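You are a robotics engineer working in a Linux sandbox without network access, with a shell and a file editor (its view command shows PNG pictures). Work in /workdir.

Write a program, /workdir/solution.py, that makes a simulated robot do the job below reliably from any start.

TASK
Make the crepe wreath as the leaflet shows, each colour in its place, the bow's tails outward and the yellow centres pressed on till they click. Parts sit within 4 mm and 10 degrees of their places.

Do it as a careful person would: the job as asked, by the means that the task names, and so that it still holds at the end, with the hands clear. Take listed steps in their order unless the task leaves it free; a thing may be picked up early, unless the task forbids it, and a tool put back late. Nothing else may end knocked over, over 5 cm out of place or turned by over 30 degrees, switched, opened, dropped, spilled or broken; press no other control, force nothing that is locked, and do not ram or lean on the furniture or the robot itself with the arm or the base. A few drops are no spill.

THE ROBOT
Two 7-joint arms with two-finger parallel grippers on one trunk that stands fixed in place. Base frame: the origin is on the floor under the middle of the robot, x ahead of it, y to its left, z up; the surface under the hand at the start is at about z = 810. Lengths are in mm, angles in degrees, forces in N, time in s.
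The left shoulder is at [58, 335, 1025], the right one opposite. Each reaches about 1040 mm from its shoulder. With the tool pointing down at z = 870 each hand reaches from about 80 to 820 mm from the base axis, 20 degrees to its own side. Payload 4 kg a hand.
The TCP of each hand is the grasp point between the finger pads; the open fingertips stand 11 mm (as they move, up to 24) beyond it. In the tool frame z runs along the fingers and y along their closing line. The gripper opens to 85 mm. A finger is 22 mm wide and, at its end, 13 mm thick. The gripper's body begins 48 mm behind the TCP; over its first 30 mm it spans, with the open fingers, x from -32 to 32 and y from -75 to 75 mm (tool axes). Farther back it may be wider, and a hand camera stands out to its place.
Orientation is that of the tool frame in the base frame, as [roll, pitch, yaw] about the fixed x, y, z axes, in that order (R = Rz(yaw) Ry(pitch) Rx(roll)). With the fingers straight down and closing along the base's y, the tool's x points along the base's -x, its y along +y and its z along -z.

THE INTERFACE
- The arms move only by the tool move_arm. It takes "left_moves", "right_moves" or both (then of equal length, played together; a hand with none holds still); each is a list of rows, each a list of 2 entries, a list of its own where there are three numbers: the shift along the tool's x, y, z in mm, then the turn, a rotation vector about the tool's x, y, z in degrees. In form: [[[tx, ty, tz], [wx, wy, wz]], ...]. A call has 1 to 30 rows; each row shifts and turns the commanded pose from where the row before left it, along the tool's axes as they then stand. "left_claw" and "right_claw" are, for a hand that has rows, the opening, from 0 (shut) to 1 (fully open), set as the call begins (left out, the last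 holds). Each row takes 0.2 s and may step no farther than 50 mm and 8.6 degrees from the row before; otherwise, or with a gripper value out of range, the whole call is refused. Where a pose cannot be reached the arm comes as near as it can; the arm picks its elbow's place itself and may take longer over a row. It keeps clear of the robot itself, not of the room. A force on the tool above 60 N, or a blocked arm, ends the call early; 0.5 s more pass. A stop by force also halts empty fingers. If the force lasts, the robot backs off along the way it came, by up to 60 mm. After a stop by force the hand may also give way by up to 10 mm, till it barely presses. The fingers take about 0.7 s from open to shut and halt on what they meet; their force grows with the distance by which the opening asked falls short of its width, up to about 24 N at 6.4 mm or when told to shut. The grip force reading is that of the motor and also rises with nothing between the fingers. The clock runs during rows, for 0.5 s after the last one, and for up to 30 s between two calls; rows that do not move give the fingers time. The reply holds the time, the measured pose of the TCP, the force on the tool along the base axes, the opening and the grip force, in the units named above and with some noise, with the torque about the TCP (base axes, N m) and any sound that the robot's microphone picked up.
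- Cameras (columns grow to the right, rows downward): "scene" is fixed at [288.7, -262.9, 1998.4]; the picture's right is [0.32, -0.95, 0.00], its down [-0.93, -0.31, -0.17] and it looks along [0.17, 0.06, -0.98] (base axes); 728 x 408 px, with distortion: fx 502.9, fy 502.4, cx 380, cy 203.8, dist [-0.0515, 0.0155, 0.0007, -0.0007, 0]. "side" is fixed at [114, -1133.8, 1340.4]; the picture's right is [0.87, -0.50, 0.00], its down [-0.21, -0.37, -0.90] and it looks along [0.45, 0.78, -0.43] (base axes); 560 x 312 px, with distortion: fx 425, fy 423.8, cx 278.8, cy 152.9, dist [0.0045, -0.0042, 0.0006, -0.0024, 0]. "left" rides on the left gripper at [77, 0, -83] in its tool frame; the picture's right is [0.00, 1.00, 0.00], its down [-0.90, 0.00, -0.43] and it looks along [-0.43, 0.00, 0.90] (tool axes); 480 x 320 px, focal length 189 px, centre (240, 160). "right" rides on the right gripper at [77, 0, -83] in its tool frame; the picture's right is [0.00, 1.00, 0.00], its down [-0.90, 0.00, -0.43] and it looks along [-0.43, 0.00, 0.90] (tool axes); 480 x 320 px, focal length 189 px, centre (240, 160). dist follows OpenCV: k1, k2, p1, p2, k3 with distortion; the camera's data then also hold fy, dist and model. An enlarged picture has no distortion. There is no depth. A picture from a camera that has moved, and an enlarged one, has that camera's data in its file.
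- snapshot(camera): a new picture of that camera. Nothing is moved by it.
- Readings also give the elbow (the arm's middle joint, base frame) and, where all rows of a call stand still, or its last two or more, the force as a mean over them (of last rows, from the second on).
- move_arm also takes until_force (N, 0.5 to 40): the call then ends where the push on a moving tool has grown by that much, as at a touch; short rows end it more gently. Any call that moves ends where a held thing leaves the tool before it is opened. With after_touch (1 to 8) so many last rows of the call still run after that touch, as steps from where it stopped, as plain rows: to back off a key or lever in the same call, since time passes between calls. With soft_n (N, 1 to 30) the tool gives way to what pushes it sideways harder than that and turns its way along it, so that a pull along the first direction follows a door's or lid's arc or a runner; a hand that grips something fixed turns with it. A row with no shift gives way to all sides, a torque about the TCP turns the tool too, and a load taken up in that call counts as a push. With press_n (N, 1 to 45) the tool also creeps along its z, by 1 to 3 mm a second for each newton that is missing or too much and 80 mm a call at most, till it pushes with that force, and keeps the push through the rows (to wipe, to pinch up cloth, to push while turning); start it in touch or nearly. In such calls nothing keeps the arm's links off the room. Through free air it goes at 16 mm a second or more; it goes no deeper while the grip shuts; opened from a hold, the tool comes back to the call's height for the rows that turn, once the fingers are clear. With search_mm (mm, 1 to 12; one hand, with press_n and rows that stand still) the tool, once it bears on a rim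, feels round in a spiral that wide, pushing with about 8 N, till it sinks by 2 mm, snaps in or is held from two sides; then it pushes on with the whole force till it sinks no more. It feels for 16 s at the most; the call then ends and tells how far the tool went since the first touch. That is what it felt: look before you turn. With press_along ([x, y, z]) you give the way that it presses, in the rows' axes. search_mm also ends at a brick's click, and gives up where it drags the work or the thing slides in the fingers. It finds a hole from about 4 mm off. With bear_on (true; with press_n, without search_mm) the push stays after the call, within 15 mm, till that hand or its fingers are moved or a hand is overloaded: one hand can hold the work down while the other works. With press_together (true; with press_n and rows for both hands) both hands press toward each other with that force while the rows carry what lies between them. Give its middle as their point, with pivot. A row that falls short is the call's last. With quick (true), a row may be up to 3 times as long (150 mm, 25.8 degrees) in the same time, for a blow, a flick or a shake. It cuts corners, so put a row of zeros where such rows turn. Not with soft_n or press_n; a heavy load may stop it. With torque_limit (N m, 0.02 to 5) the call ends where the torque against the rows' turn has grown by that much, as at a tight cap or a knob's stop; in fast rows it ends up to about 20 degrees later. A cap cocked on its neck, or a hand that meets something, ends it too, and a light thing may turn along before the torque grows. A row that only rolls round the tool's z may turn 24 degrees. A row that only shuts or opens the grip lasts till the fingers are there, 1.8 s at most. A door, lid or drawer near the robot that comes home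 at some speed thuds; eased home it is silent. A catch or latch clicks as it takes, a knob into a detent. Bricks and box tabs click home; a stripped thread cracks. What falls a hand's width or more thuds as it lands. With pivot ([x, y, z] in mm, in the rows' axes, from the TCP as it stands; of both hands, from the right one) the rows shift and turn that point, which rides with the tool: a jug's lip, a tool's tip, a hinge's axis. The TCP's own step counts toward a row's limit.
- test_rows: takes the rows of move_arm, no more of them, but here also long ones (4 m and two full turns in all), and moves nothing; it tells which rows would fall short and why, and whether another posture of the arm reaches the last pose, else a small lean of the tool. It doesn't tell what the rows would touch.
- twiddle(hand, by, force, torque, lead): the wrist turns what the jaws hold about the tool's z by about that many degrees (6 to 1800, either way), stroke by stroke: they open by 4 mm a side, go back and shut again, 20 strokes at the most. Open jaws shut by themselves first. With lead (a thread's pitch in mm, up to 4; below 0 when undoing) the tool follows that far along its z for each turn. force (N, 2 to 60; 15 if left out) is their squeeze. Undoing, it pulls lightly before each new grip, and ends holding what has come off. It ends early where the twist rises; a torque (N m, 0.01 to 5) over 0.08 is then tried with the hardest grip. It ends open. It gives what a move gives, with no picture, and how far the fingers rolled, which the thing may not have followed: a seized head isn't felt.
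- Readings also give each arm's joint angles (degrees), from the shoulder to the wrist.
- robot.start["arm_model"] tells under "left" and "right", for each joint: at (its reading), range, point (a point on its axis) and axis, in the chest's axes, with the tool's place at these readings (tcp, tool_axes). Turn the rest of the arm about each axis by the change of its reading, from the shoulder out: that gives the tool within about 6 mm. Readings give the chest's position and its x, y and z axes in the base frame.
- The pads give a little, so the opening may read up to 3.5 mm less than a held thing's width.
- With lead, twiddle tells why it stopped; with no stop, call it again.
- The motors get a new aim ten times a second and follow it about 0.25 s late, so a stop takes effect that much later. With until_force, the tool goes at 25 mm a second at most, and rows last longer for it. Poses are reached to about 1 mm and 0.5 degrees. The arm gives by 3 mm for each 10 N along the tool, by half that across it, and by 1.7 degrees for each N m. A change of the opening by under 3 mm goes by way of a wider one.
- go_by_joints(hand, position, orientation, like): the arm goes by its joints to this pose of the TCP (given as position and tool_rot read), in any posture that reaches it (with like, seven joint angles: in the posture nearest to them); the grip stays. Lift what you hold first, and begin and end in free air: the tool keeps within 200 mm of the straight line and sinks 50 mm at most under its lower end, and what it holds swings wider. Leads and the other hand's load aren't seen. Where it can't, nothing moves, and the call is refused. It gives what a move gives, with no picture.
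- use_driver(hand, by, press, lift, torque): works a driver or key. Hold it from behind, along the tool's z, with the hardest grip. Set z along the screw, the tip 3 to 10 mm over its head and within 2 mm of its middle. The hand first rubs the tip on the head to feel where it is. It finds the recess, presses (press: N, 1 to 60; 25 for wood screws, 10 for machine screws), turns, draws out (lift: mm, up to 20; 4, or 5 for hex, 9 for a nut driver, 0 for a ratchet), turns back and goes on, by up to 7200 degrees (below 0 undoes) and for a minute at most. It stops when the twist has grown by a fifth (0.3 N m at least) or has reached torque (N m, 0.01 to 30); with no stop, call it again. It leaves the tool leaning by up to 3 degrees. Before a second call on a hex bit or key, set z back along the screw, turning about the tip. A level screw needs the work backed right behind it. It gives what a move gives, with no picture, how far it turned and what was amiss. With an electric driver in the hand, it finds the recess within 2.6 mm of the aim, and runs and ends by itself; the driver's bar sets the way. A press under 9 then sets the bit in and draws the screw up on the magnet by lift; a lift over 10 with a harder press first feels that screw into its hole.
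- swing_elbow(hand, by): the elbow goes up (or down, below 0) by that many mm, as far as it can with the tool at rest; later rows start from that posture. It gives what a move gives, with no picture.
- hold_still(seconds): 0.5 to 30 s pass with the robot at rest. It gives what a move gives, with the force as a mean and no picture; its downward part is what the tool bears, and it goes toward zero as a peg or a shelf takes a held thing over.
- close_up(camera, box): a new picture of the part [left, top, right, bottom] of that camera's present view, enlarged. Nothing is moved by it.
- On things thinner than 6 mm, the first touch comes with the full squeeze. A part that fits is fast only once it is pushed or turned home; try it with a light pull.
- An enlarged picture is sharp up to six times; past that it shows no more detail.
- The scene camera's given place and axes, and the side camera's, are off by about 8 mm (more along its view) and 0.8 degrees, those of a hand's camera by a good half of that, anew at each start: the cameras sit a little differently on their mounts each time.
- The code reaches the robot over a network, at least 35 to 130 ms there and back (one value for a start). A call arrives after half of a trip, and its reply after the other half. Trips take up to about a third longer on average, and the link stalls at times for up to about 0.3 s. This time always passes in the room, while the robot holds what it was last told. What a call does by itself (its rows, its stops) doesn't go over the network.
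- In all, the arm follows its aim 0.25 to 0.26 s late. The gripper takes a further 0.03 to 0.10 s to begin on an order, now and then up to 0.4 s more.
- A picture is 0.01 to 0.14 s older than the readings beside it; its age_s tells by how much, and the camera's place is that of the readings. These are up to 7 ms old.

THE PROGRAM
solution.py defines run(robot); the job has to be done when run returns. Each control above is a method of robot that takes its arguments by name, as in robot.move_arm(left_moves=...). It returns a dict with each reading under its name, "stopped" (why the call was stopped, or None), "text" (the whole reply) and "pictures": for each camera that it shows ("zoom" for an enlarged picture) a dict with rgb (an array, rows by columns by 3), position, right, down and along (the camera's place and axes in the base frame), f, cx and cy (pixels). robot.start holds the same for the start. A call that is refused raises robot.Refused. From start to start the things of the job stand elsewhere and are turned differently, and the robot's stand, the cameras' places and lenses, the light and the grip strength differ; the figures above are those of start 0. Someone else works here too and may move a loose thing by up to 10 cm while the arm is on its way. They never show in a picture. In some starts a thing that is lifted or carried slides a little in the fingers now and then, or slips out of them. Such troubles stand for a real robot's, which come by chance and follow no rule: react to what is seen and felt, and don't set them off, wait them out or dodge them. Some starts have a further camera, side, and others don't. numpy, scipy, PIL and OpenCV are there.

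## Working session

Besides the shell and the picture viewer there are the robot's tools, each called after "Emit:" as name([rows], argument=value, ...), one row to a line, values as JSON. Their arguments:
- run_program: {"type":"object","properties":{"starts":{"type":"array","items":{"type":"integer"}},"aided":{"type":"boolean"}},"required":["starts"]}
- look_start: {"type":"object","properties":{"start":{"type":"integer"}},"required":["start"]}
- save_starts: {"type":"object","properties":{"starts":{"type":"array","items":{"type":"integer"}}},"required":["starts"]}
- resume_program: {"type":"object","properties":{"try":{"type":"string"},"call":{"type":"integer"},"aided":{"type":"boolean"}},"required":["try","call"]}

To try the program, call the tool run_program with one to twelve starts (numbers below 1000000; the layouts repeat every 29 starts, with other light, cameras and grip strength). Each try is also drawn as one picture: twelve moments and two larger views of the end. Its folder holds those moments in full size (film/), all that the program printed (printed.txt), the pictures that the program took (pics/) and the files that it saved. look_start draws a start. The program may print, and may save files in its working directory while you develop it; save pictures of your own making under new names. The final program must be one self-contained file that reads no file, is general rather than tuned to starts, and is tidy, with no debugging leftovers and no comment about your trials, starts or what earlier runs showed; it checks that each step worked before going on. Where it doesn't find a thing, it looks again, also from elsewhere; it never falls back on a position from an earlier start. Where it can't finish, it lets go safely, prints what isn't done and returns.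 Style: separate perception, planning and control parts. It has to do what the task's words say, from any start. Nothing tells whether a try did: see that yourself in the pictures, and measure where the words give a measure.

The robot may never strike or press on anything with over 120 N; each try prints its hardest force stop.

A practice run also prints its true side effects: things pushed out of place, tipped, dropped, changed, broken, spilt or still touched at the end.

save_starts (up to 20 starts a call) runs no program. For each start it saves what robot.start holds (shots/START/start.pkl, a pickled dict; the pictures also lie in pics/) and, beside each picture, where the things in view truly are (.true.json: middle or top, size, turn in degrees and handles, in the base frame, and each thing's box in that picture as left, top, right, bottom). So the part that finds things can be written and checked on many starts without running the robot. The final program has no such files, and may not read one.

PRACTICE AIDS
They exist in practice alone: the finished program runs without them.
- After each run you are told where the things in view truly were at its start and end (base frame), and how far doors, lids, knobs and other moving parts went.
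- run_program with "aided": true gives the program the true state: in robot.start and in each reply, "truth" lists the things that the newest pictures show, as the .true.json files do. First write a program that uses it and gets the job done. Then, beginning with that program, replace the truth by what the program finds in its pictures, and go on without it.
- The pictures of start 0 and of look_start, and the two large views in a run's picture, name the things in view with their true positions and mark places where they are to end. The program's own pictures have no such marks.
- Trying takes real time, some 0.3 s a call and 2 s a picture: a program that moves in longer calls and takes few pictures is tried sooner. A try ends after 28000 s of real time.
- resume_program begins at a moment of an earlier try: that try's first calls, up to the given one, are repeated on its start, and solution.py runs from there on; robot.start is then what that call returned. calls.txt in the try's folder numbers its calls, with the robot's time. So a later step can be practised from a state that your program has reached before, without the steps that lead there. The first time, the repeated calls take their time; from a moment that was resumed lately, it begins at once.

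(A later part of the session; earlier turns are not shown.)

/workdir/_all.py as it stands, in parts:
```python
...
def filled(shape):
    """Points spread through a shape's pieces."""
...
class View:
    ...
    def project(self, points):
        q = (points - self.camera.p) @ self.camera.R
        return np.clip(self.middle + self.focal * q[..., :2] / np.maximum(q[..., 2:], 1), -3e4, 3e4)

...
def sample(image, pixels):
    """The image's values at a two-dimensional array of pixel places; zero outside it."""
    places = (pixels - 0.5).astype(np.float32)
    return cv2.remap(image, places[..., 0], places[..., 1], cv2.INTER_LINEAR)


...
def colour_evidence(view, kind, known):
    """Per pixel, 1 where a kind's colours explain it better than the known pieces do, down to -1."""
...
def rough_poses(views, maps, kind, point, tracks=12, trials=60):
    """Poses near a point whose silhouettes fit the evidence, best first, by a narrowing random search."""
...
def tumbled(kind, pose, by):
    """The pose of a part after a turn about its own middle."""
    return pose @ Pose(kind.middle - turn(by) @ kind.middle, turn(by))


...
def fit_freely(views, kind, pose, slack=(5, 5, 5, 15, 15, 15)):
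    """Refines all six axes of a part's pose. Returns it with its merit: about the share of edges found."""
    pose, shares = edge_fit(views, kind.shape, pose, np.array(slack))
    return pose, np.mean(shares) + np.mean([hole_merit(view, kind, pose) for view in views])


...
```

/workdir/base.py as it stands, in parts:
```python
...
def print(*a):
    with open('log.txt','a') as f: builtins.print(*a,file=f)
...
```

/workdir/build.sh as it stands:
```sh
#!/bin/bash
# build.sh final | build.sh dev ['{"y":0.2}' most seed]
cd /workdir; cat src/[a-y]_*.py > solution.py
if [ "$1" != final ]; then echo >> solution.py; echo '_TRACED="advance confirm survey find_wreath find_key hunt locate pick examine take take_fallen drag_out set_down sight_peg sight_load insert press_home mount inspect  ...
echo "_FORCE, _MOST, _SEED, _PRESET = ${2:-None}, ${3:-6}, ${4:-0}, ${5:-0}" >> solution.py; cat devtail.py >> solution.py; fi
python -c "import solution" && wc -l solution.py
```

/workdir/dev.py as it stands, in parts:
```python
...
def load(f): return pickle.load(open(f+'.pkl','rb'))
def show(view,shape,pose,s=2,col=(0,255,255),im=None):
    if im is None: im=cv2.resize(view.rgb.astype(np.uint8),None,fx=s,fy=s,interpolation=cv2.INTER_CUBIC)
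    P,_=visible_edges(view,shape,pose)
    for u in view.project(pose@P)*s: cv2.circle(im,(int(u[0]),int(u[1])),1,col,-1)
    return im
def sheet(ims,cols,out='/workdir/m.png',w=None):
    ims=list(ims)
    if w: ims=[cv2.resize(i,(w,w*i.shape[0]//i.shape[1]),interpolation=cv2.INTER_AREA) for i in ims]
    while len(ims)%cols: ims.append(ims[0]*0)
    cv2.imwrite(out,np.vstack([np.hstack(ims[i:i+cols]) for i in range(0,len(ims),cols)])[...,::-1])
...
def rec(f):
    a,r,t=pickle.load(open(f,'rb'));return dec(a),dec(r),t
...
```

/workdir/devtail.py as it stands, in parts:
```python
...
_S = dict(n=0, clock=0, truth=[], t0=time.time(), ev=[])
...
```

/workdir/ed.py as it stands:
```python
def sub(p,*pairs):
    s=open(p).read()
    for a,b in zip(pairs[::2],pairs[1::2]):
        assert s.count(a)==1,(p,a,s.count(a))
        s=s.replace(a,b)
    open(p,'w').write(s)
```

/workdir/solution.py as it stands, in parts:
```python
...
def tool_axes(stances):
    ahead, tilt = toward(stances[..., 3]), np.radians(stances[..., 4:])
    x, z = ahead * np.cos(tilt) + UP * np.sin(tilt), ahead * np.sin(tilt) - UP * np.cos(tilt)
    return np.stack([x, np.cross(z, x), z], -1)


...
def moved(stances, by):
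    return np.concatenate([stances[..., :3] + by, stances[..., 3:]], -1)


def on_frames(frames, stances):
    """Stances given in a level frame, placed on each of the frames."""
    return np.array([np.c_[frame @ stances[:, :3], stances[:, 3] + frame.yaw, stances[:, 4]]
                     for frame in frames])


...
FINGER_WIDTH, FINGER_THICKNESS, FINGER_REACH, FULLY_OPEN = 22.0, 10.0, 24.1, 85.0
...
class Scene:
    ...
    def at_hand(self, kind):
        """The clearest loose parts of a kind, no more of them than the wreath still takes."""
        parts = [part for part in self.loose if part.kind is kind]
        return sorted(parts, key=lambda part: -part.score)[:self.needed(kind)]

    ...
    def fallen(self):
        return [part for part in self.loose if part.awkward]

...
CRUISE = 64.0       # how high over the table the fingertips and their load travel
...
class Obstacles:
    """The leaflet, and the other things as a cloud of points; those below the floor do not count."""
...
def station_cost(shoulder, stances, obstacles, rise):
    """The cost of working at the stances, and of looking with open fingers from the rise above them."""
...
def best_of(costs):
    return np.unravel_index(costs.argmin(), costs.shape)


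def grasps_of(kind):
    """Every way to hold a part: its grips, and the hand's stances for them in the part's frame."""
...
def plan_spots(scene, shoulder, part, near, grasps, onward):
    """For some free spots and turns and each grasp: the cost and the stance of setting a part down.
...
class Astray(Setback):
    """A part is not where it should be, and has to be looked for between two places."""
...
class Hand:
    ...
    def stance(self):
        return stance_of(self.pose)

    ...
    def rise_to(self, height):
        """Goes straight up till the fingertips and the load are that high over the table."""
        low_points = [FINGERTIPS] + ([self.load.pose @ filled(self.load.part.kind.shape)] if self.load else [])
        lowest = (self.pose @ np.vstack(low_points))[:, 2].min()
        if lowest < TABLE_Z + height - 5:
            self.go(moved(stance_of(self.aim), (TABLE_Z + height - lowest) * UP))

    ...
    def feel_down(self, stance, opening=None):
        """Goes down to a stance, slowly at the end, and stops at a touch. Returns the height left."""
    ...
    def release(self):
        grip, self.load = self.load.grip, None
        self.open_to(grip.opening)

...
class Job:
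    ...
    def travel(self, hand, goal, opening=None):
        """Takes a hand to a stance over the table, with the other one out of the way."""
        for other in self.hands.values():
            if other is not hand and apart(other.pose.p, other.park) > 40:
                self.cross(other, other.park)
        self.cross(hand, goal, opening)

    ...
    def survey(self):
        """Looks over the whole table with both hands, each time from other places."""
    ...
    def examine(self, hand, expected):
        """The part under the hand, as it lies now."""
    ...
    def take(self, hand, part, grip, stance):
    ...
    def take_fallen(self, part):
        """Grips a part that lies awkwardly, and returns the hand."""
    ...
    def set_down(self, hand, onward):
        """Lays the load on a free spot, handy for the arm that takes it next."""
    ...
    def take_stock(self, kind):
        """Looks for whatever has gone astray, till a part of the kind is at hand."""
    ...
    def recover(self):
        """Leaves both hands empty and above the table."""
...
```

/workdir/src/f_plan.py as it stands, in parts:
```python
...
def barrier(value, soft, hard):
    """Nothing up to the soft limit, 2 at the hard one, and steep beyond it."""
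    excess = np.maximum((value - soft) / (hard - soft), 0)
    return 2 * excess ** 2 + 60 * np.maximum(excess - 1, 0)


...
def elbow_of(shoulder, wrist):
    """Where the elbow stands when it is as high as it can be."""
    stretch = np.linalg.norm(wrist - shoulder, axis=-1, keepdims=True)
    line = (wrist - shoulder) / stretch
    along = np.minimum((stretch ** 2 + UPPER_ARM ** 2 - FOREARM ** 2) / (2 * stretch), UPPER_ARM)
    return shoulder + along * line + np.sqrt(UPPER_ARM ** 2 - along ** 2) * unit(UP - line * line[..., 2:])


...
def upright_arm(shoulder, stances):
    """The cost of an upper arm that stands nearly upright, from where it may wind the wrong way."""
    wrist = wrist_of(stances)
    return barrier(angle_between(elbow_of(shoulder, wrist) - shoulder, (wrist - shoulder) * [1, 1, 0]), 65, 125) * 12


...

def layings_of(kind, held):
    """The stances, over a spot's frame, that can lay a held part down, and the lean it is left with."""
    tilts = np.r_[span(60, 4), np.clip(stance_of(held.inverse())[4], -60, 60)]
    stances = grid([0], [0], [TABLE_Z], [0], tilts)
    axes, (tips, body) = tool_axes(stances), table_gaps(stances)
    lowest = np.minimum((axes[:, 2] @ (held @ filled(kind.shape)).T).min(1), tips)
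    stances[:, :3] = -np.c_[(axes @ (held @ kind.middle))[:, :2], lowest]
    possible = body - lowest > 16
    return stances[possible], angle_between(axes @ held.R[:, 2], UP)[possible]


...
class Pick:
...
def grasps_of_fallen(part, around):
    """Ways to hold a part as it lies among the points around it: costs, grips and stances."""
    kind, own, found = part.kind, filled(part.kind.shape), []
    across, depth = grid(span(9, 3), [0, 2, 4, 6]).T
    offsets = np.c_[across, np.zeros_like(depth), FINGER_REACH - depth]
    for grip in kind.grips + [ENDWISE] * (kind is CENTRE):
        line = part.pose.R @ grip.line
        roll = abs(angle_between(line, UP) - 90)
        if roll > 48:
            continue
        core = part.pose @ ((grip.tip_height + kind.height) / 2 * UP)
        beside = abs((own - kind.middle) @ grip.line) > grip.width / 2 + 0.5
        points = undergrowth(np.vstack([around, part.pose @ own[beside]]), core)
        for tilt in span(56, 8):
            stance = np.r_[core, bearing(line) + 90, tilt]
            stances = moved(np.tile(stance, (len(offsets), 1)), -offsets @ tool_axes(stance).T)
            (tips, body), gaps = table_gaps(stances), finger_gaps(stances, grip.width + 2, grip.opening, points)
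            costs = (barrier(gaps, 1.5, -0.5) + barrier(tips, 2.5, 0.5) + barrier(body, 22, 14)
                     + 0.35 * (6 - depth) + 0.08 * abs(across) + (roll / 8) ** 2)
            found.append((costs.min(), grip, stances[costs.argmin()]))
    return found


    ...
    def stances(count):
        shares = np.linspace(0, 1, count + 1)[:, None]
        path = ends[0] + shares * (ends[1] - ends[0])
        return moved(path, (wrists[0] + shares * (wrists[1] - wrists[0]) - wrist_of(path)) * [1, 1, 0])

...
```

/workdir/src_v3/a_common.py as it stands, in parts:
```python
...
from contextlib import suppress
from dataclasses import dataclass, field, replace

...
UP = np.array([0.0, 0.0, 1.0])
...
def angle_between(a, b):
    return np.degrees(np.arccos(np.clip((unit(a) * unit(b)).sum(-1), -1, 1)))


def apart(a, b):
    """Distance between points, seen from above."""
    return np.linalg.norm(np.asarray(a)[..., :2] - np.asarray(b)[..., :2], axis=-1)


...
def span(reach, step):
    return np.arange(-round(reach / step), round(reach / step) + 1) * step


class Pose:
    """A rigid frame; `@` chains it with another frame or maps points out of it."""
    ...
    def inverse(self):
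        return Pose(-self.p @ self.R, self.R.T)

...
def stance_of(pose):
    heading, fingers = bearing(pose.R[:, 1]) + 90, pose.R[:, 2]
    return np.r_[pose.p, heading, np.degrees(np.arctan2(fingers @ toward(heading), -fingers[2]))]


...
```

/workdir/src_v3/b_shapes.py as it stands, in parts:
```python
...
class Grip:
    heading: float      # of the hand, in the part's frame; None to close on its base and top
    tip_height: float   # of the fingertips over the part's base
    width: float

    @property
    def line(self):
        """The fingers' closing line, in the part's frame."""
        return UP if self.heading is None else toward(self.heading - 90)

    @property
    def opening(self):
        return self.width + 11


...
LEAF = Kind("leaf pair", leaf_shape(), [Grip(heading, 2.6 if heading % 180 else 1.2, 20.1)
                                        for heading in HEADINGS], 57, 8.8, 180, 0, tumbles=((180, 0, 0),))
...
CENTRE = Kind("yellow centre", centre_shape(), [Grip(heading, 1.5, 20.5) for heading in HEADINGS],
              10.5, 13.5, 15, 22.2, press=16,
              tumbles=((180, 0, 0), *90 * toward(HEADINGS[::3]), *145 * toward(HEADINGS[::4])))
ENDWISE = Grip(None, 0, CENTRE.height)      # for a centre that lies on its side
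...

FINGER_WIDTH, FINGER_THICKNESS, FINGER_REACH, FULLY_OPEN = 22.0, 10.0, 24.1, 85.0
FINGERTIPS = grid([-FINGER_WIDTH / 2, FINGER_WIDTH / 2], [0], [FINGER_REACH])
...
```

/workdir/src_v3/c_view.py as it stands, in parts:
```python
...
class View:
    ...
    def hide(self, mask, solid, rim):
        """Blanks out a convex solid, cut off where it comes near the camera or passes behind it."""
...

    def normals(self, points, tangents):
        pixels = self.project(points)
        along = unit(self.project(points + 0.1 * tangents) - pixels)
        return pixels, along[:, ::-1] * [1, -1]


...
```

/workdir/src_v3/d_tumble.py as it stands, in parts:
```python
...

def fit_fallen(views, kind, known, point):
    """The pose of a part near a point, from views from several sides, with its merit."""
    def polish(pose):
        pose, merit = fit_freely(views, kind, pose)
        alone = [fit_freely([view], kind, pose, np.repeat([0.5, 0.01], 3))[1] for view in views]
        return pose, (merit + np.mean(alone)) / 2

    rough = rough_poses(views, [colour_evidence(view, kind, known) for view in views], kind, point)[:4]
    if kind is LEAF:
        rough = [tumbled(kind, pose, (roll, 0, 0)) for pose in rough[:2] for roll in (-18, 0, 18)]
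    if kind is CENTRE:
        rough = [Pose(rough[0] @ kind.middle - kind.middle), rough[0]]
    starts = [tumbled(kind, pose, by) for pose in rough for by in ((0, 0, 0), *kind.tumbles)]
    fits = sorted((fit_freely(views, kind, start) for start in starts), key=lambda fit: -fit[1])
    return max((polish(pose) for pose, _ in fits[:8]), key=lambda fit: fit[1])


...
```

```bash
cd /workdir; python - <<'E'
from ed import sub
sub('src/f_plan.py','''    return barrier(angle_between(elbow_of(shoulder, wrist) - shoulder, (wrist - shoulder) * [1, 1, 0]), 65, 125) * 12
''','''    rise = angle_between(elbow_of(shoulder, wrist) - shoulder, (wrist - shoulder) * [1, 1, 0])
    return (np.maximum(rise - 65, 0) / 12) ** 2
''','''def layings_of(kind, held):
    """The stances, over a spot's frame, that can lay a held part down, and the lean it is left with."""
    tilts = np.r_[span(60, 4), np.clip(stance_of(held.inverse())[4], -60, 60)]''',
'''def settled(kind, leans):
    """The lean to reckon with after letting go: a centre that topples onto its side rolls on to its top."""
    if kind is CENTRE:
        return np.where(leans < 48, leans, np.minimum(90 + 6 * abs(leans - 92), 170))
    return leans


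def layings_of(kind, held):
    """The stances, over a spot's frame, that can lay a held part down, and the lean it is left with."""
    tilts = np.r_[span(60, 3), np.clip(stance_of(held.inverse())[4], -60, 60)]''',
'''    return stances[possible], angle_between(axes @ held.R[:, 2], UP)[possible]''',
'''    return stances[possible], settled(kind, angle_between(axes @ held.R[:, 2], UP))[possible]''',
'''    for grip in kind.grips + [ENDWISE] * (kind is CENTRE):
''','''    grips = [replace(grip, play=7) for grip in kind.grips + [ENDWISE]] if kind is CENTRE else kind.grips
    for grip in grips:
''')
sub('src/b_shapes.py','''    width: float

''','''    width: float
    play: float = 11.0  # how much wider than that the fingers open

''','return self.width + 11','return self.width + self.play','22.0, 10.0, 24.1, 85.0','22.0, 11.5, 24.1, 85.0')
sub('src/c_view.py','''    def normals(self, points, tangents):''','''    def without(self, solids):
        """The same view, with more of it blocked."""
        view = copy(self)
        view.open = self.open.copy()
        for solid in solids:
            view.hide(view.open, solid, 3)
        return view

    def normals(self, points, tangents):''')
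sub('src/a_common.py','from dataclasses','from copy import copy\nfrom dataclasses')
E
cat > t17.py <<'E'
from dev import *
import dev,_all,time
def fit2(views, kind, known, point):
    def polish(pose):
        pose, merit = fit_freely(views, kind, pose)
        alone = [fit_freely([view], kind, pose, np.repeat([0.5, 0.01], 3))[1] for view in views]
        return pose, (merit + np.mean(alone)) / 2
    rough = rough_poses(views, [colour_evidence(view, kind, known) for view in views], kind, point)[:4]
    h=(rough[0]@kind.middle)[2]
    views=[v.without([p.points for p in known if p.points[:,2].min()>h+3 and apart(p.points,point).min()<100]) for v in views]
    if kind is LEAF:
        rough = [tumbled(kind, pose, (roll, 0, 0)) for pose in rough[:2] for roll in (-18, 0, 18)]
    if kind is CENTRE:
        rough = [Pose(rough[0] @ kind.middle - kind.middle), rough[0]]
    starts = [tumbled(kind, pose, by) for pose in rough for by in ((0, 0, 0), *kind.tumbles)]
    fits = sorted((fit_freely(views, kind, start) for start in starts), key=lambda fit: -fit[1])
    return max((polish(pose) for pose, _ in fits[:8]), key=lambda fit: fit[1])
for f in sorted(sum([glob.glob(f'runs/{r}/v*_fit_fallen.pkl') for r in sys.argv[1:]],[])):
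    a,r,t=rec(f)
    if r[1]>0.8: continue
    p,m=fit2(*a)
    print(f[5:-15],a[1].name[:3],'old %.2f lean %.0f'%(r[1],r[0].lean),r[0].p.round(0),'new %.2f lean %.0f'%(m,p.lean),p.p.round(0),flush=True)
E
ls runs/01[68]*/v*fit_fallen.pkl | wc -l; (timeout 560 python t17.py '016*' 018_start0 018_start13 > a.txt &) ; timeout 560 python t17.py 018_start23 018_start22 018_start18 > b.txt; cat a.txt b.txt
```

```text
156
016_start1/v193 yel old 0.71 lean 6 [ 601. -207.  847.] new 0.75 lean 13 [ 602. -207.  847.]
016_start27/v203 yel old 0.76 lean 90 [ 541. -233.  819.] new 0.78 lean 90 [ 541. -233.  819.]
016_start27/v213 yel old 0.68 lean 14 [ 580. -153.  848.] new 0.70 lean 13 [ 581. -153.  848.]
016_start7/v179 yel old 0.73 lean 90 [ 618. -316.  819.] new 0.79 lean 90 [ 618. -316.  820.]
016_start7/v183 yel old 0.67 lean 90 [ 618. -316.  820.] new 0.86 lean 90 [ 618. -316.  820.]
016_start7/v187 yel old 0.72 lean 90 [ 618. -316.  820.] new 0.79 lean 90 [ 618. -316.  820.]
016_start7/v191 yel old 0.65 lean 90 [ 618. -316.  819.] new 0.73 lean 90 [ 618. -316.  819.]
016_start7/v193 yel old 0.60 lean 86 [ 618. -317.  820.] new 0.94 lean 90 [ 618. -316.  820.]
016_start7/v195 yel old 0.70 lean 90 [ 618. -316.  819.] new 0.78 lean 90 [ 618. -316.  819.]
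016_start7/v199 yel old 0.74 lean 90 [ 618. -316.  820.] new 0.65 lean 86 [ 618. -316.  820.]
016_start7/v203 yel old 0.68 lean 90 [ 618. -316.  820.] new 0.74 lean 90 [ 618. -316.  820.]
016_start7/v207 yel old 0.65 lean 90 [ 618. -316.  820.] new 0.78 lean 90 [ 618. -316.  820.]
016_start7/v209 yel old 0.68 lean 90 [ 617. -316.  820.] new 0.73 lean 90 [ 617. -316.  820.]
016_start7/v213 yel old 0.71 lean 90 [ 618. -316.  820.] new 0.93 lean 91 [ 618. -316.  820.]
016_start7/v217 yel old 0.75 lean 90 [ 618. -316.  820.] new 0.80 lean 90 [ 618. -316.  820.]
018_start0/v211 yel old 0.71 lean 3 [ 606. -212.  810.] new 0.81 lean 2 [ 606. -212.  810.]
018_start0/v223 yel old 0.58 lean 60 [ 601. -209.  814.] new 0.85 lean 2 [ 598. -210.  810.]
018_start0/v229 yel old 0.74 lean 1 [ 598. -210.  810.] new 0.83 lean 1 [ 598. -210.  810.]
018_start0/v245 yel old 0.72 lean 6 [ 598. -210.  811.] new 0.82 lean 3 [ 598. -210.  810.]
018_start13/v223 yel old 0.74 lean 9 [ 535. -272.  810.] new 0.91 lean 1 [ 535. -271.  810.]
018_start13/v351 yel old 0.59 lean 92 [ 559. -276.  820.] new 0.60 lean 76 [ 570. -273.  817.]
018_start13/v353 yel old 0.50 lean 81 [ 571. -272.  821.] new 0.53 lean 81 [ 571. -273.  817.]
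018_start13/v355 yel old 0.65 lean 85 [ 560. -276.  820.] new 0.60 lean 80 [ 571. -273.  817.]
018_start18/v172 yel old 0.76 lean 1 [499. -62. 809.] new 0.85 lean 1 [499. -62. 809.]
018_start18/v176 yel old 0.75 lean 4 [499. -62. 810.] new 0.78 lean 11 [499. -62. 810.]
018_start18/v193 yel old 0.69 lean 6 [ 616. -160.  809.] new 0.00 lean 0 [ 614. -160.  810.]
018_start18/v197 yel old 0.73 lean 4 [ 616. -160.  809.] new 0.77 lean 4 [ 616. -159.  810.]
018_start18/v201 yel old 0.71 lean 9 [ 617. -160.  810.] new 0.00 lean 0 [ 615. -159.  810.]
018_start18/v205 yel old 0.72 lean 3 [ 610. -158.  810.] new 0.00 lean 0 [ 608. -160.  810.]
018_start18/v227 yel old 0.74 lean 2 [ 589. -134.  810.] new 0.00 lean 0 [ 586. -135.  809.]
018_start18/v244 yel old 0.79 lean 4 [615. -47. 810.] new 0.82 lean 2 [615. -47. 810.]
018_start18/v265 yel old 0.62 lean 15 [ 609. -162.  810.] new 0.78 lean 3 [ 609. -161.  809.]
018_start23/v261 yel old 0.77 lean 1 [ 569. -319.  811.] new 0.81 lean 2 [ 569. -319.  811.]
018_start23/v278 yel old 0.55 lean 74 [ 475. -173.  815.] new 0.64 lean 15 [ 478. -168.  809.]
018_start23/v280 yel old 0.53 lean 74 [ 475. -173.  814.] new 0.72 lean 15 [ 477. -168.  809.]
018_start23/v301 yel old 0.58 lean 74 [ 476. -173.  817.] new 0.66 lean 9 [ 478. -168.  809.]
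018_start23/v303 yel old 0.54 lean 74 [ 475. -173.  817.] new 0.71 lean 13 [ 478. -168.  810.]
018_start23/v305 yel old 0.59 lean 75 [ 475. -173.  817.] new 0.67 lean 12 [ 478. -168.  809.]
018_start23/v317 yel old 0.59 lean 74 [ 476. -173.  817.] new 0.68 lean 13 [ 478. -168.  809.]
018_start23/v319 yel old 0.51 lean 75 [ 476. -173.  815.] new 0.64 lean 57 [ 474. -166.  810.]
018_start23/v321 yel old 0.57 lean 76 [ 475. -172.  814.] new 0.66 lean 13 [ 478. -168.  809.]
018_start23/v333 yel old 0.57 lean 74 [ 476. -173.  816.] new 0.66 lean 15 [ 479. -168.  809.]
018_start23/v335 yel old 0.56 lean 73 [ 475. -172.  815.] new 0.84 lean 6 [ 478. -169.  810.]
018_start23/v337 yel old 0.55 lean 74 [ 475. -173.  816.] new 0.68 lean 12 [ 478. -168.  809.]
018_start23/v349 yel old 0.58 lean 74 [ 476. -173.  815.] new 0.70 lean 18 [ 478. -167.  809.]
018_start23/v351 yel old 0.57 lean 74 [ 476. -173.  817.] new 0.73 lean 7 [ 478. -169.  810.]
018_start23/v353 yel old 0.58 lean 78 [ 476. -174.  817.] new 0.84 lean 5 [ 478. -169.  810.]
018_start23/v365 yel old 0.56 lean 73 [ 476. -173.  816.] new 0.65 lean 9 [ 478. -169.  808.]
018_start23/v367 yel old 0.59 lean 75 [ 475. -172.  815.] new 0.74 lean 10 [ 478. -169.  810.]
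018_start23/v369 yel old 0.56 lean 76 [ 476. -173.  813.] new 0.69 lean 10 [ 478. -168.  809.]
```

```bash
cd /workdir; python - <<'E'
from ed import sub
sub('src/d_tumble.py','''def fit_fallen(views''','''def unhidden(views, kind, pose, known):
    """The views with the pieces above a part blocked out, less those in which they hide most of it."""
    middle, own = pose @ kind.middle, pose @ filled(kind.shape)
    above = [piece.points for piece in known
             if piece.points[:, 2].min() > middle[2] + 3 and apart(piece.points, middle).min() < 100]
    masked = [view.without(above) for view in views]
    masked = [view for view in masked if sample(view.open, view.project(own)[None]).mean() > 0.4]
    return masked if len(masked) > 1 else views


def fit_fallen(views''','''    if kind is LEAF:
        rough = [tumbled''','''    views = unhidden(views, kind, rough[0], known)
    if kind is LEAF:
        rough = [tumbled''')
E
cat > t17.py <<'E'
from dev import *
for f in sorted(sum([glob.glob(f'runs/{r}/v*_fit_fallen.pkl') for r in sys.argv[1:]],[])):
    a,r,t=rec(f)
    p,m=fit_fallen(*a)
    if min(m,r[1])<0.7 or abs(p.lean-r[0].lean)>10: print(f[5:-15],a[1].name[:3],'old %.2f lean %.0f'%(r[1],r[0].lean),r[0].p.round(0),'new %.2f lean %.0f'%(m,p.lean),p.p.round(0),flush=True)
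E
(timeout 560 python t17.py '016*' 018_start7 > a.txt &) ; timeout 560 python t17.py 018_start18 018_start13 > b.txt; cat a.txt b.txt; python - <<'E'
from dev import *
ims=[]
for run,n in (('018_start13',351),('018_start13',353),('018_start23',278),('018_start18',193)):
    a,r,t=rec(f'runs/{run}/v{n}_fit_fallen.pkl');p,m=fit_fallen(*a)
    for v in a[0]: ims.append(show(v,a[1].shape,p,1))
sheet(ims,3,w=400)
E
```

```text
016_start27/v213 yel old 0.68 lean 14 [ 580. -153.  848.] new 0.70 lean 13 [ 581. -153.  848.]
016_start7/v183 yel old 0.67 lean 90 [ 618. -316.  820.] new 0.86 lean 90 [ 618. -316.  820.]
016_start7/v191 yel old 0.65 lean 90 [ 618. -316.  819.] new 0.73 lean 90 [ 618. -316.  819.]
016_start7/v193 yel old 0.60 lean 86 [ 618. -317.  820.] new 0.94 lean 90 [ 618. -316.  820.]
016_start7/v195 yel old 0.70 lean 90 [ 618. -316.  819.] new 0.78 lean 90 [ 618. -316.  819.]
016_start7/v199 yel old 0.74 lean 90 [ 618. -316.  820.] new 0.65 lean 86 [ 618. -316.  820.]
018_start13/v351 yel old 0.59 lean 92 [ 559. -276.  820.] new 0.60 lean 76 [ 570. -273.  817.]
018_start13/v353 yel old 0.50 lean 81 [ 571. -272.  821.] new 0.53 lean 81 [ 571. -273.  817.]
018_start13/v355 yel old 0.65 lean 85 [ 560. -276.  820.] new 0.60 lean 80 [ 571. -273.  817.]
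Still running in the background as job /tmp/bash_jobs.1000/7602e7415a55 (pid 4558).
```

View /workdir/m.png

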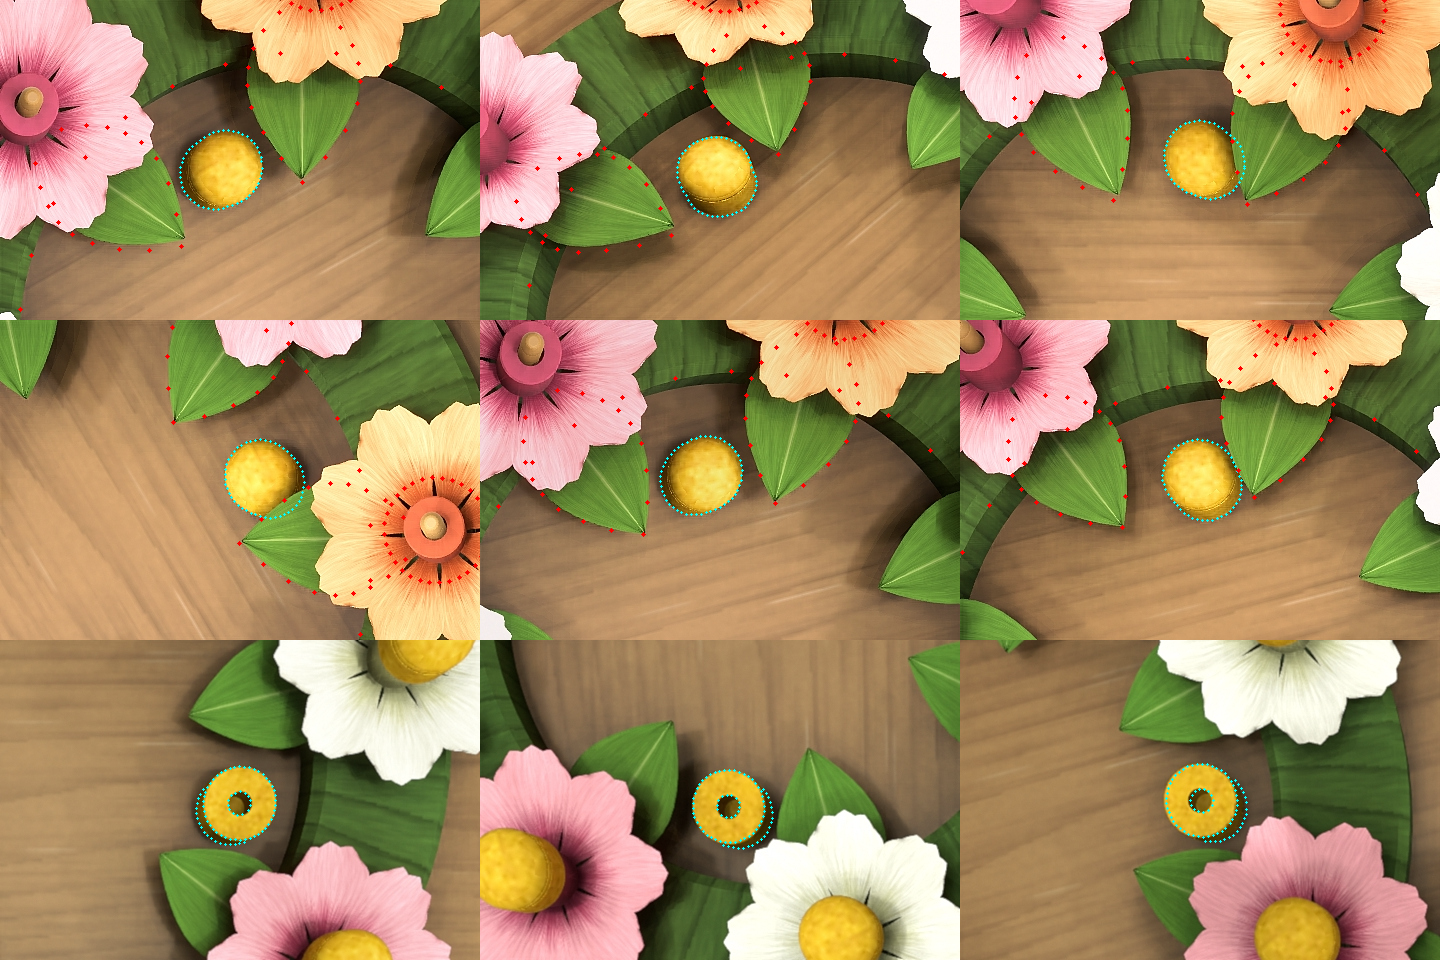

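View /workdir/m.png

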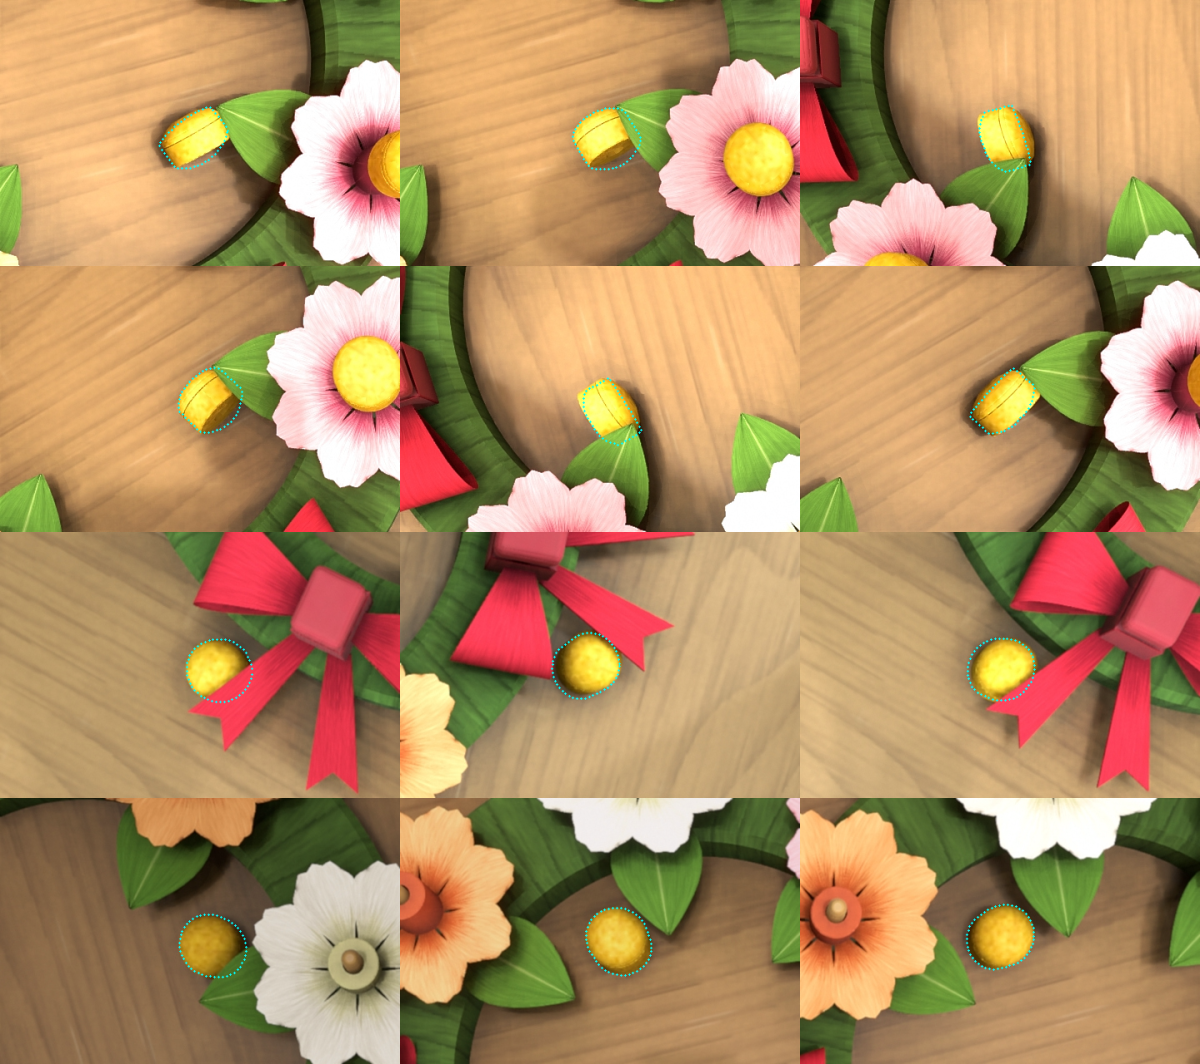

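```bash
cd /workdir; cat a.txt b.txt | tail -12; grep -n "v35[0-9]" -A1 runs/018_start13/log.txt | cut -c1-160
```

```text
016_start27/v213 yel old 0.68 lean 14 [ 580. -153.  848.] new 0.70 lean 13 [ 581. -153.  848.]
016_start7/v183 yel old 0.67 lean 90 [ 618. -316.  820.] new 0.86 lean 90 [ 618. -316.  820.]
016_start7/v191 yel old 0.65 lean 90 [ 618. -316.  819.] new 0.73 lean 90 [ 618. -316.  819.]
016_start7/v193 yel old 0.60 lean 86 [ 618. -317.  820.] new 0.94 lean 90 [ 618. -316.  820.]
016_start7/v195 yel old 0.70 lean 90 [ 618. -316.  819.] new 0.78 lean 90 [ 618. -316.  819.]
016_start7/v199 yel old 0.74 lean 90 [ 618. -316.  820.] new 0.65 lean 86 [ 618. -316.  820.]
018_start13/v351 yel old 0.59 lean 92 [ 559. -276.  820.] new 0.60 lean 76 [ 570. -273.  817.]
018_start13/v353 yel old 0.50 lean 81 [ 571. -272.  821.] new 0.53 lean 81 [ 571. -273.  817.]
018_start13/v355 yel old 0.65 lean 85 [ 560. -276.  820.] new 0.60 lean 80 [ 571. -273.  817.]
1960:3081    v350 find_strays [[ 565.2 -274.8  825. ]]
1961-3081 > locate (yellow centre [ 565.2 -274.8  825. ]) 
--
1965:3092    v351 fit_fallen ([ 559.  -276.1  819.5] r[-28.1  87.8  -4.2] 0.59)
1966-3092 < locate False
--
1968:3115    v352 find_strays [[ 565.3 -272.4  825. ]]
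1969-3115 > locate (yellow centre [ 565.3 -272.4  825. ]) 
--
1973:3127    v353 fit_fallen ([ 570.9 -272.4  820.7] r[-48.  -77.   80.8] 0.50)
1974-3127 < locate False
--
1976:3150    v354 find_strays [[ 564.1 -275.2  825. ]]
1977-3150 > locate (yellow centre [ 564.1 -275.2  825. ]) 
--
1981:3161    v355 fit_fallen ([ 560.1 -275.9  819.6] r[35.2 84.  61.8] 0.65)
1982-3161 < locate False
--
1984:3185    v356 find_strays [[ 565.3 -275.7  825. ]]
1985-3185 > locate (yellow centre [ 565.3 -275.7  825. ]) 
--
1989:3195    v357 fit_fallen ([ 560.3 -276.1  819.7] r[51.7 79.1 78.3] 0.68)
1990-3195 < locate True
--
2009:3244    v358 find_parts (yel[ 643 -448]:0.76)
2010:3244    v359 fit_lying ([ 643.9 -448.3  810. ] y0.0 0.64)
2011-3244    v360 looks_tumbled False
```

```bash
cd /workdir; cat > fliptail.py <<'E'

def _work(self):
    scene = self.scene
    self.survey()
    for n in range(4):
        try:
            parts = sorted(scene.at_hand(CENTRE), key=lambda p: apart(p.pose.p, [520, -100]) + 1000 * p.moves)
            part = parts[0]
            grips, grasps = grasps_of(CENTRE)
            st = on_frames([part.pose], grasps)[0]
            costs = np.array([station_cost(h.shoulder, st, Obstacles(scene, part), CRUISE) + 20 * (st[:, 4] != 32) for h in self.hands.values()])
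            arm, best = best_of(costs); hand = list(self.hands.values())[arm]
            self.travel(hand, moved(st[best], 70 * UP), FULLY_OPEN)
            part = self.examine(hand, part); s = on_frames([part.pose], grasps)[0, best]
            self.travel(hand, moved(s, CRUISE * UP), grips[best].opening); self.take(hand, part, grips[best], s)
            lay, _ = layings_of(CENTRE, hand.load.pose)
            true = angle_between(tool_axes(lay) @ hand.load.pose.R[:, 2], UP)
            k = abs(true - 76).argmin()
            c, ss = plan_spots(scene, hand.shoulder, part, hand.pose.p, lay[k:k + 1], hand.shoulder); s = ss[best_of(c)]
            self.travel(hand, moved(s, CRUISE * UP)); hand.feel_down(moved(s, -3 * UP))
            lying = hand.pose @ hand.load.pose; hand.release(); hand.rise_to(CRUISE)
            _S['ev'].append('| put %.0f' % lying.lean); self.astray.append(Astray(CENTRE, 'x', lying.p))
        except Setback as e:
            self.recover(); continue
        for k in range(5):
            try:
                self.take_stock(CENTRE)
                if not scene.fallen(): break
                _S['ev'].append('is %.0f' % scene.fallen()[0].pose.lean)
                hand = self.take_fallen(scene.fallen()[0]); held = hand.load.pose; t = hand.stance[4]
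                rel = hand.release
                def r2(): _S['ev'].append('t%.0f>%.0f rel %.0f' % (t, hand.stance[4], (hand.pose @ held).lean)); rel()
                hand.release = r2
                try: self.set_down(hand, hand.side)
                finally: del hand.release
            except Setback as e:
                if isinstance(e, Astray): self.astray.append(e)
                self.recover()
        for p in scene.loose:
            if p.located: p.moves = 5
Job.work = _work
E
./build.sh dev; cat fliptail.py >> solution.py; python -c "import solution"
```

```text
2228 solution.py
```

Emit:
run_program(starts=[0,13,23,7], aided=true)

```text
start 0: the program ran to its end; ended at 916 s after 357 calls; force stops 0; side effects: none; picture: runs/020_start0/film.png
truly, at the start (base frame, mm): wreath ring middle [544.0, -205.0, 832.0], turned -92.0 degrees; leaf pair middle [280.0, -340.0, 814.0], turned 81.0 degrees; pink crepe bloom middle [511.0, 8.0, 816.0], turned -102.0 degrees; leaf pair middle [450.0, -421.0, 814.0], turned -138.0 degrees; white crepe bloom middle [511.0, 144.0, 816.0], turned -83.0 degrees; leaf pair middle [719.0, -736.0, 814.0], turned -5.0 degrees; orange crepe bloom middle [666.0, 148.0, 816.0], turned -82.0 degrees; leaf pair middle [657.0, -570.0, 814.0], turned -53.0 degrees; pink crepe bloom middle [582.0, 239.0, 816.0], turned 3.0 degrees; leaf pair middle [811.0, -496.0, 814.0], turned 117.0 degrees; white crepe bloom middle [634.0, 45.0, 816.0], turned -4.0 degrees; leaf pair middle [537.0, -556.0, 814.0], turned -111.0 degrees; orange crepe bloom middle [357.0, -77.0, 816.0], turned 90.0 degrees; crepe bow middle [580.0, -425.0, 820.0], turned -173.0 degrees; small flower centre middle [311.0, 188.0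, 817.0], turned -7.0 degrees; small flower centre middle [374.0, 88.0, 817.0], turned -105.0 degrees
truly, at the end (base frame, mm): wreath ring middle [544.0, -205.0, 832.0], turned -92.0 degrees; leaf pair middle [280.0, -340.0, 814.0], turned 81.0 degrees; pink crepe bloom middle [511.0, 8.0, 816.0], turned -102.0 degrees; leaf pair middle [450.0, -421.0, 814.0], turned -138.0 degrees; white crepe bloom middle [511.0, 144.0, 816.0], turned -83.0 degrees; leaf pair middle [719.0, -736.0, 814.0], turned -5.0 degrees; orange crepe bloom middle [666.0, 148.0, 816.0], turned -82.0 degrees; leaf pair middle [657.0, -570.0, 814.0], turned -53.0 degrees; pink crepe bloom middle [582.0, 239.0, 816.0], turned 3.0 degrees; leaf pair middle [811.0, -496.0, 814.0], turned 117.0 degrees; white crepe bloom middle [634.0, 45.0, 816.0], turned -4.0 degrees; leaf pair middle [537.0, -556.0, 814.0], turned -111.0 degrees; orange crepe bloom middle [357.0, -77.0, 816.0], turned 90.0 degrees; crepe bow middle [580.0, -425.0, 820.0], turned -173.0 degrees; small flower centre middle [306.0, 188.0, 817.0], turned -5.0 degrees; small flower centre middle [320.0, -199.0, 817.0], turned 178.0 degrees
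dev: mounted 0 real 867 cpu 287 | put 71; is 175; 202:the left arm fell short; is 88; t-32>56 rel 0; | put 71; is 179; t-32>57 rel 91; is 179; t-32>57 rel 92; is 180; t-32>57 rel 92; is 180; t-32>57 rel 91; is 89; t-24>60 rel 5; | put 71; is 179; t-32>57 rel 92; is 88; t-24>60 rel 4

start 13: the program ran to its end; ended at 678 s after 273 calls; force stops 0; side effects: none; picture: runs/020_start13/film.png
truly, at the start (base frame, mm): wreath ring middle [598.0, -246.0, 832.0], turned -88.0 degrees; leaf pair middle [539.0, -569.0, 814.0], turned 94.0 degrees; pink crepe bloom middle [553.0, -51.0, 816.0], turned 103.0 degrees; leaf pair middle [670.0, -536.0, 814.0], turned -141.0 degrees; white crepe bloom middle [638.0, 266.0, 816.0], turned 51.0 degrees; leaf pair middle [713.0, -685.0, 814.0], turned -62.0 degrees; orange crepe bloom middle [364.0, -43.0, 816.0], turned 135.0 degrees; leaf pair middle [400.0, -536.0, 814.0], turned 169.0 degrees; pink crepe bloom middle [658.0, 97.0, 816.0], turned 80.0 degrees; leaf pair middle [304.0, -646.0, 814.0], turned 85.0 degrees; white crepe bloom middle [661.0, -17.0, 816.0], turned -20.0 degrees; leaf pair middle [538.0, -693.0, 814.0], turned -133.0 degrees; orange crepe bloom middle [423.0, -145.0, 816.0], turned 89.0 degrees; crepe bow middle [802.0, -526.0, 820.0], turned 99.0 degrees; small flower centre middle [460.0, -67.0, 817.0], turned -89.0 degrees; small flower centre middle [497.0, 35.0, 817.0], turned -64.0 degrees
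truly, at the end (base frame, mm): wreath ring middle [598.0, -246.0, 832.0], turned -88.0 degrees; leaf pair middle [539.0, -569.0, 814.0], turned 94.0 degrees; pink crepe bloom middle [553.0, -51.0, 816.0], turned 103.0 degrees; leaf pair middle [670.0, -536.0, 814.0], turned -141.0 degrees; white crepe bloom middle [638.0, 266.0, 816.0], turned 51.0 degrees; leaf pair middle [713.0, -685.0, 814.0], turned -62.0 degrees; orange crepe bloom middle [364.0, -43.0, 816.0], turned 135.0 degrees; leaf pair middle [400.0, -536.0, 814.0], turned 169.0 degrees; pink crepe bloom middle [658.0, 97.0, 816.0], turned 80.0 degrees; leaf pair middle [304.0, -646.0, 814.0], turned 85.0 degrees; white crepe bloom middle [661.0, -17.0, 816.0], turned -20.0 degrees; leaf pair middle [538.0, -693.0, 814.0], turned -133.0 degrees; orange crepe bloom middle [423.0, -145.0, 816.0], turned 89.0 degrees; crepe bow middle [802.0, -526.0, 820.0], turned 99.0 degrees; small flower centre middle [618.0, 172.0, 817.0], turned 102.0 degrees; small flower centre middle [521.0, 47.0, 817.0], turned -76.0 degrees
dev: mounted 0 real 709 cpu 248 | put 71; is 177; t-32>54 rel 92; is 85; t-24>60 rel 1; | put 71; is 179; t-32>57 rel 92; is 88; t-32>56 rel 0; | put 71; | put 71; is 178; t-32>57 rel 92; is 89; t-16>60 rel 13

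start 23: the program ran to its end; ended at 766 s after 290 calls; force stops 0; side effects: none; picture: runs/020_start23/film.png
truly, at the start (base frame, mm): wreath ring middle [608.0, -200.0, 832.0], turned -90.0 degrees; leaf pair middle [607.0, -748.0, 814.0], turned 167.0 degrees; pink crepe bloom middle [603.0, 61.0, 816.0], turned -99.0 degrees; leaf pair middle [406.0, -163.0, 814.0], turned 94.0 degrees; white crepe bloom middle [494.0, 130.0, 816.0], turned 174.0 degrees; leaf pair middle [640.0, -461.0, 814.0], turned 117.0 degrees; orange crepe bloom middle [821.0, 125.0, 816.0], turned 106.0 degrees; leaf pair middle [334.0, -231.0, 814.0], turned 81.0 degrees; pink crepe bloom middle [769.0, 308.0, 816.0], turned -60.0 degrees; leaf pair middle [414.0, -616.0, 814.0], turned 109.0 degrees; white crepe bloom middle [711.0, -10.0, 816.0], turned 71.0 degrees; leaf pair middle [635.0, -647.0, 814.0], turned -150.0 degrees; orange crepe bloom middle [499.0, 29.0, 816.0], turned -67.0 degrees; crepe bow middle [870.0, -627.0, 820.0], turned 68.0 degrees; small flower centre middle [727.0, 99.0, 817.0], turned -124.0 degrees; small flower centre middle [463.0, 208.0, 817.0], turned -153.0 degrees
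truly, at the end (base frame, mm): wreath ring middle [608.0, -200.0, 832.0], turned -90.0 degrees; leaf pair middle [607.0, -748.0, 814.0], turned 167.0 degrees; pink crepe bloom middle [603.0, 61.0, 816.0], turned -99.0 degrees; leaf pair middle [406.0, -163.0, 814.0], turned 94.0 degrees; white crepe bloom middle [494.0, 130.0, 816.0], turned 174.0 degrees; leaf pair middle [640.0, -461.0, 814.0], turned 117.0 degrees; orange crepe bloom middle [821.0, 125.0, 816.0], turned 106.0 degrees; leaf pair middle [334.0, -231.0, 814.0], turned 81.0 degrees; pink crepe bloom middle [769.0, 308.0, 816.0], turned -60.0 degrees; leaf pair middle [414.0, -616.0, 814.0], turned 109.0 degrees; white crepe bloom middle [711.0, -10.0, 816.0], turned 71.0 degrees; leaf pair middle [635.0, -647.0, 814.0], turned -150.0 degrees; orange crepe bloom middle [499.0, 29.0, 816.0], turned -67.0 degrees; crepe bow middle [870.0, -627.0, 820.0], turned 68.0 degrees; small flower centre middle [419.0, 50.0, 817.0], turned 150.0 degrees; small flower centre middle [445.0, -399.0, 817.0], turned -69.0 degrees
dev: mounted 0 real 739 cpu 248 | put 71; is 179; t-32>57 rel 92; is 86; t-32>54 rel 1; | put 71; is 89; t-32>57 rel 0; | put 71; is 179; t-32>57 rel 92; is 89; t-32>57 rel 0; | put 71; is 179; 695:the yellow centre could not be gripped as it lies; is 1; t-8>-9 rel 0

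start 7: the program ran to its end; ended at 352 s after 145 calls; force stops 0; side effects: none; picture: runs/020_start7/film.png
truly, at the start (base frame, mm): wreath ring middle [571.0, -280.0, 832.0], turned -176.0 degrees; leaf pair middle [360.0, -405.0, 814.0], turned 171.0 degrees; pink crepe bloom middle [414.0, -80.0, 816.0], turned -107.0 degrees; leaf pair middle [237.0, -633.0, 814.0], turned -2.0 degrees; white crepe bloom middle [499.0, 271.0, 816.0], turned -73.0 degrees; leaf pair middle [519.0, -497.0, 814.0], turned -74.0 degrees; orange crepe bloom middle [619.0, 257.0, 816.0], turned 168.0 degrees; leaf pair middle [353.0, -550.0, 814.0], turned 23.0 degrees; pink crepe bloom middle [497.0, 160.0, 816.0], turned -106.0 degrees; leaf pair middle [627.0, -510.0, 814.0], turned 175.0 degrees; white crepe bloom middle [540.0, -49.0, 816.0], turned -36.0 degrees; leaf pair middle [406.0, -698.0, 814.0], turned 25.0 degrees; orange crepe bloom middle [354.0, -249.0, 816.0], turned 174.0 degrees; crepe bow middle [765.0, -544.0, 820.0], turned -161.0 degrees; small flower centre middle [534.0, 59.0, 817.0], turned 155.0 degrees; small flower centre middle [677.0, 56.0, 817.0], turned 63.0 degrees
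truly, at the end (base frame, mm): wreath ring middle [571.0, -280.0, 832.0], turned -176.0 degrees; leaf pair middle [360.0, -405.0, 814.0], turned 171.0 degrees; pink crepe bloom middle [414.0, -80.0, 816.0], turned -107.0 degrees; leaf pair middle [237.0, -633.0, 814.0], turned -2.0 degrees; white crepe bloom middle [499.0, 271.0, 816.0], turned -73.0 degrees; leaf pair middle [519.0, -497.0, 814.0], turned -74.0 degrees; orange crepe bloom middle [619.0, 257.0, 816.0], turned 168.0 degrees; leaf pair middle [353.0, -550.0, 814.0], turned 23.0 degrees; pink crepe bloom middle [497.0, 160.0, 816.0], turned -106.0 degrees; leaf pair middle [627.0, -510.0, 814.0], turned 175.0 degrees; white crepe bloom middle [540.0, -49.0, 816.0], turned -36.0 degrees; leaf pair middle [406.0, -698.0, 814.0], turned 25.0 degrees; orange crepe bloom middle [354.0, -249.0, 816.0], turned 174.0 degrees; crepe bow middle [765.0, -544.0, 820.0], turned -161.0 degrees; small flower centre middle [528.0, 30.0, 817.0], turned -27.0 degrees; small flower centre middle [677.0, 56.0, 817.0], turned 63.0 degrees
dev: mounted 0 real 422 cpu 147 98:the fingers missed the yellow centre; 103:the yellow centre has been moved; | put 71; is 179; t-32>57 rel 92; is 87; t-24>60 rel 3; | put 71
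```

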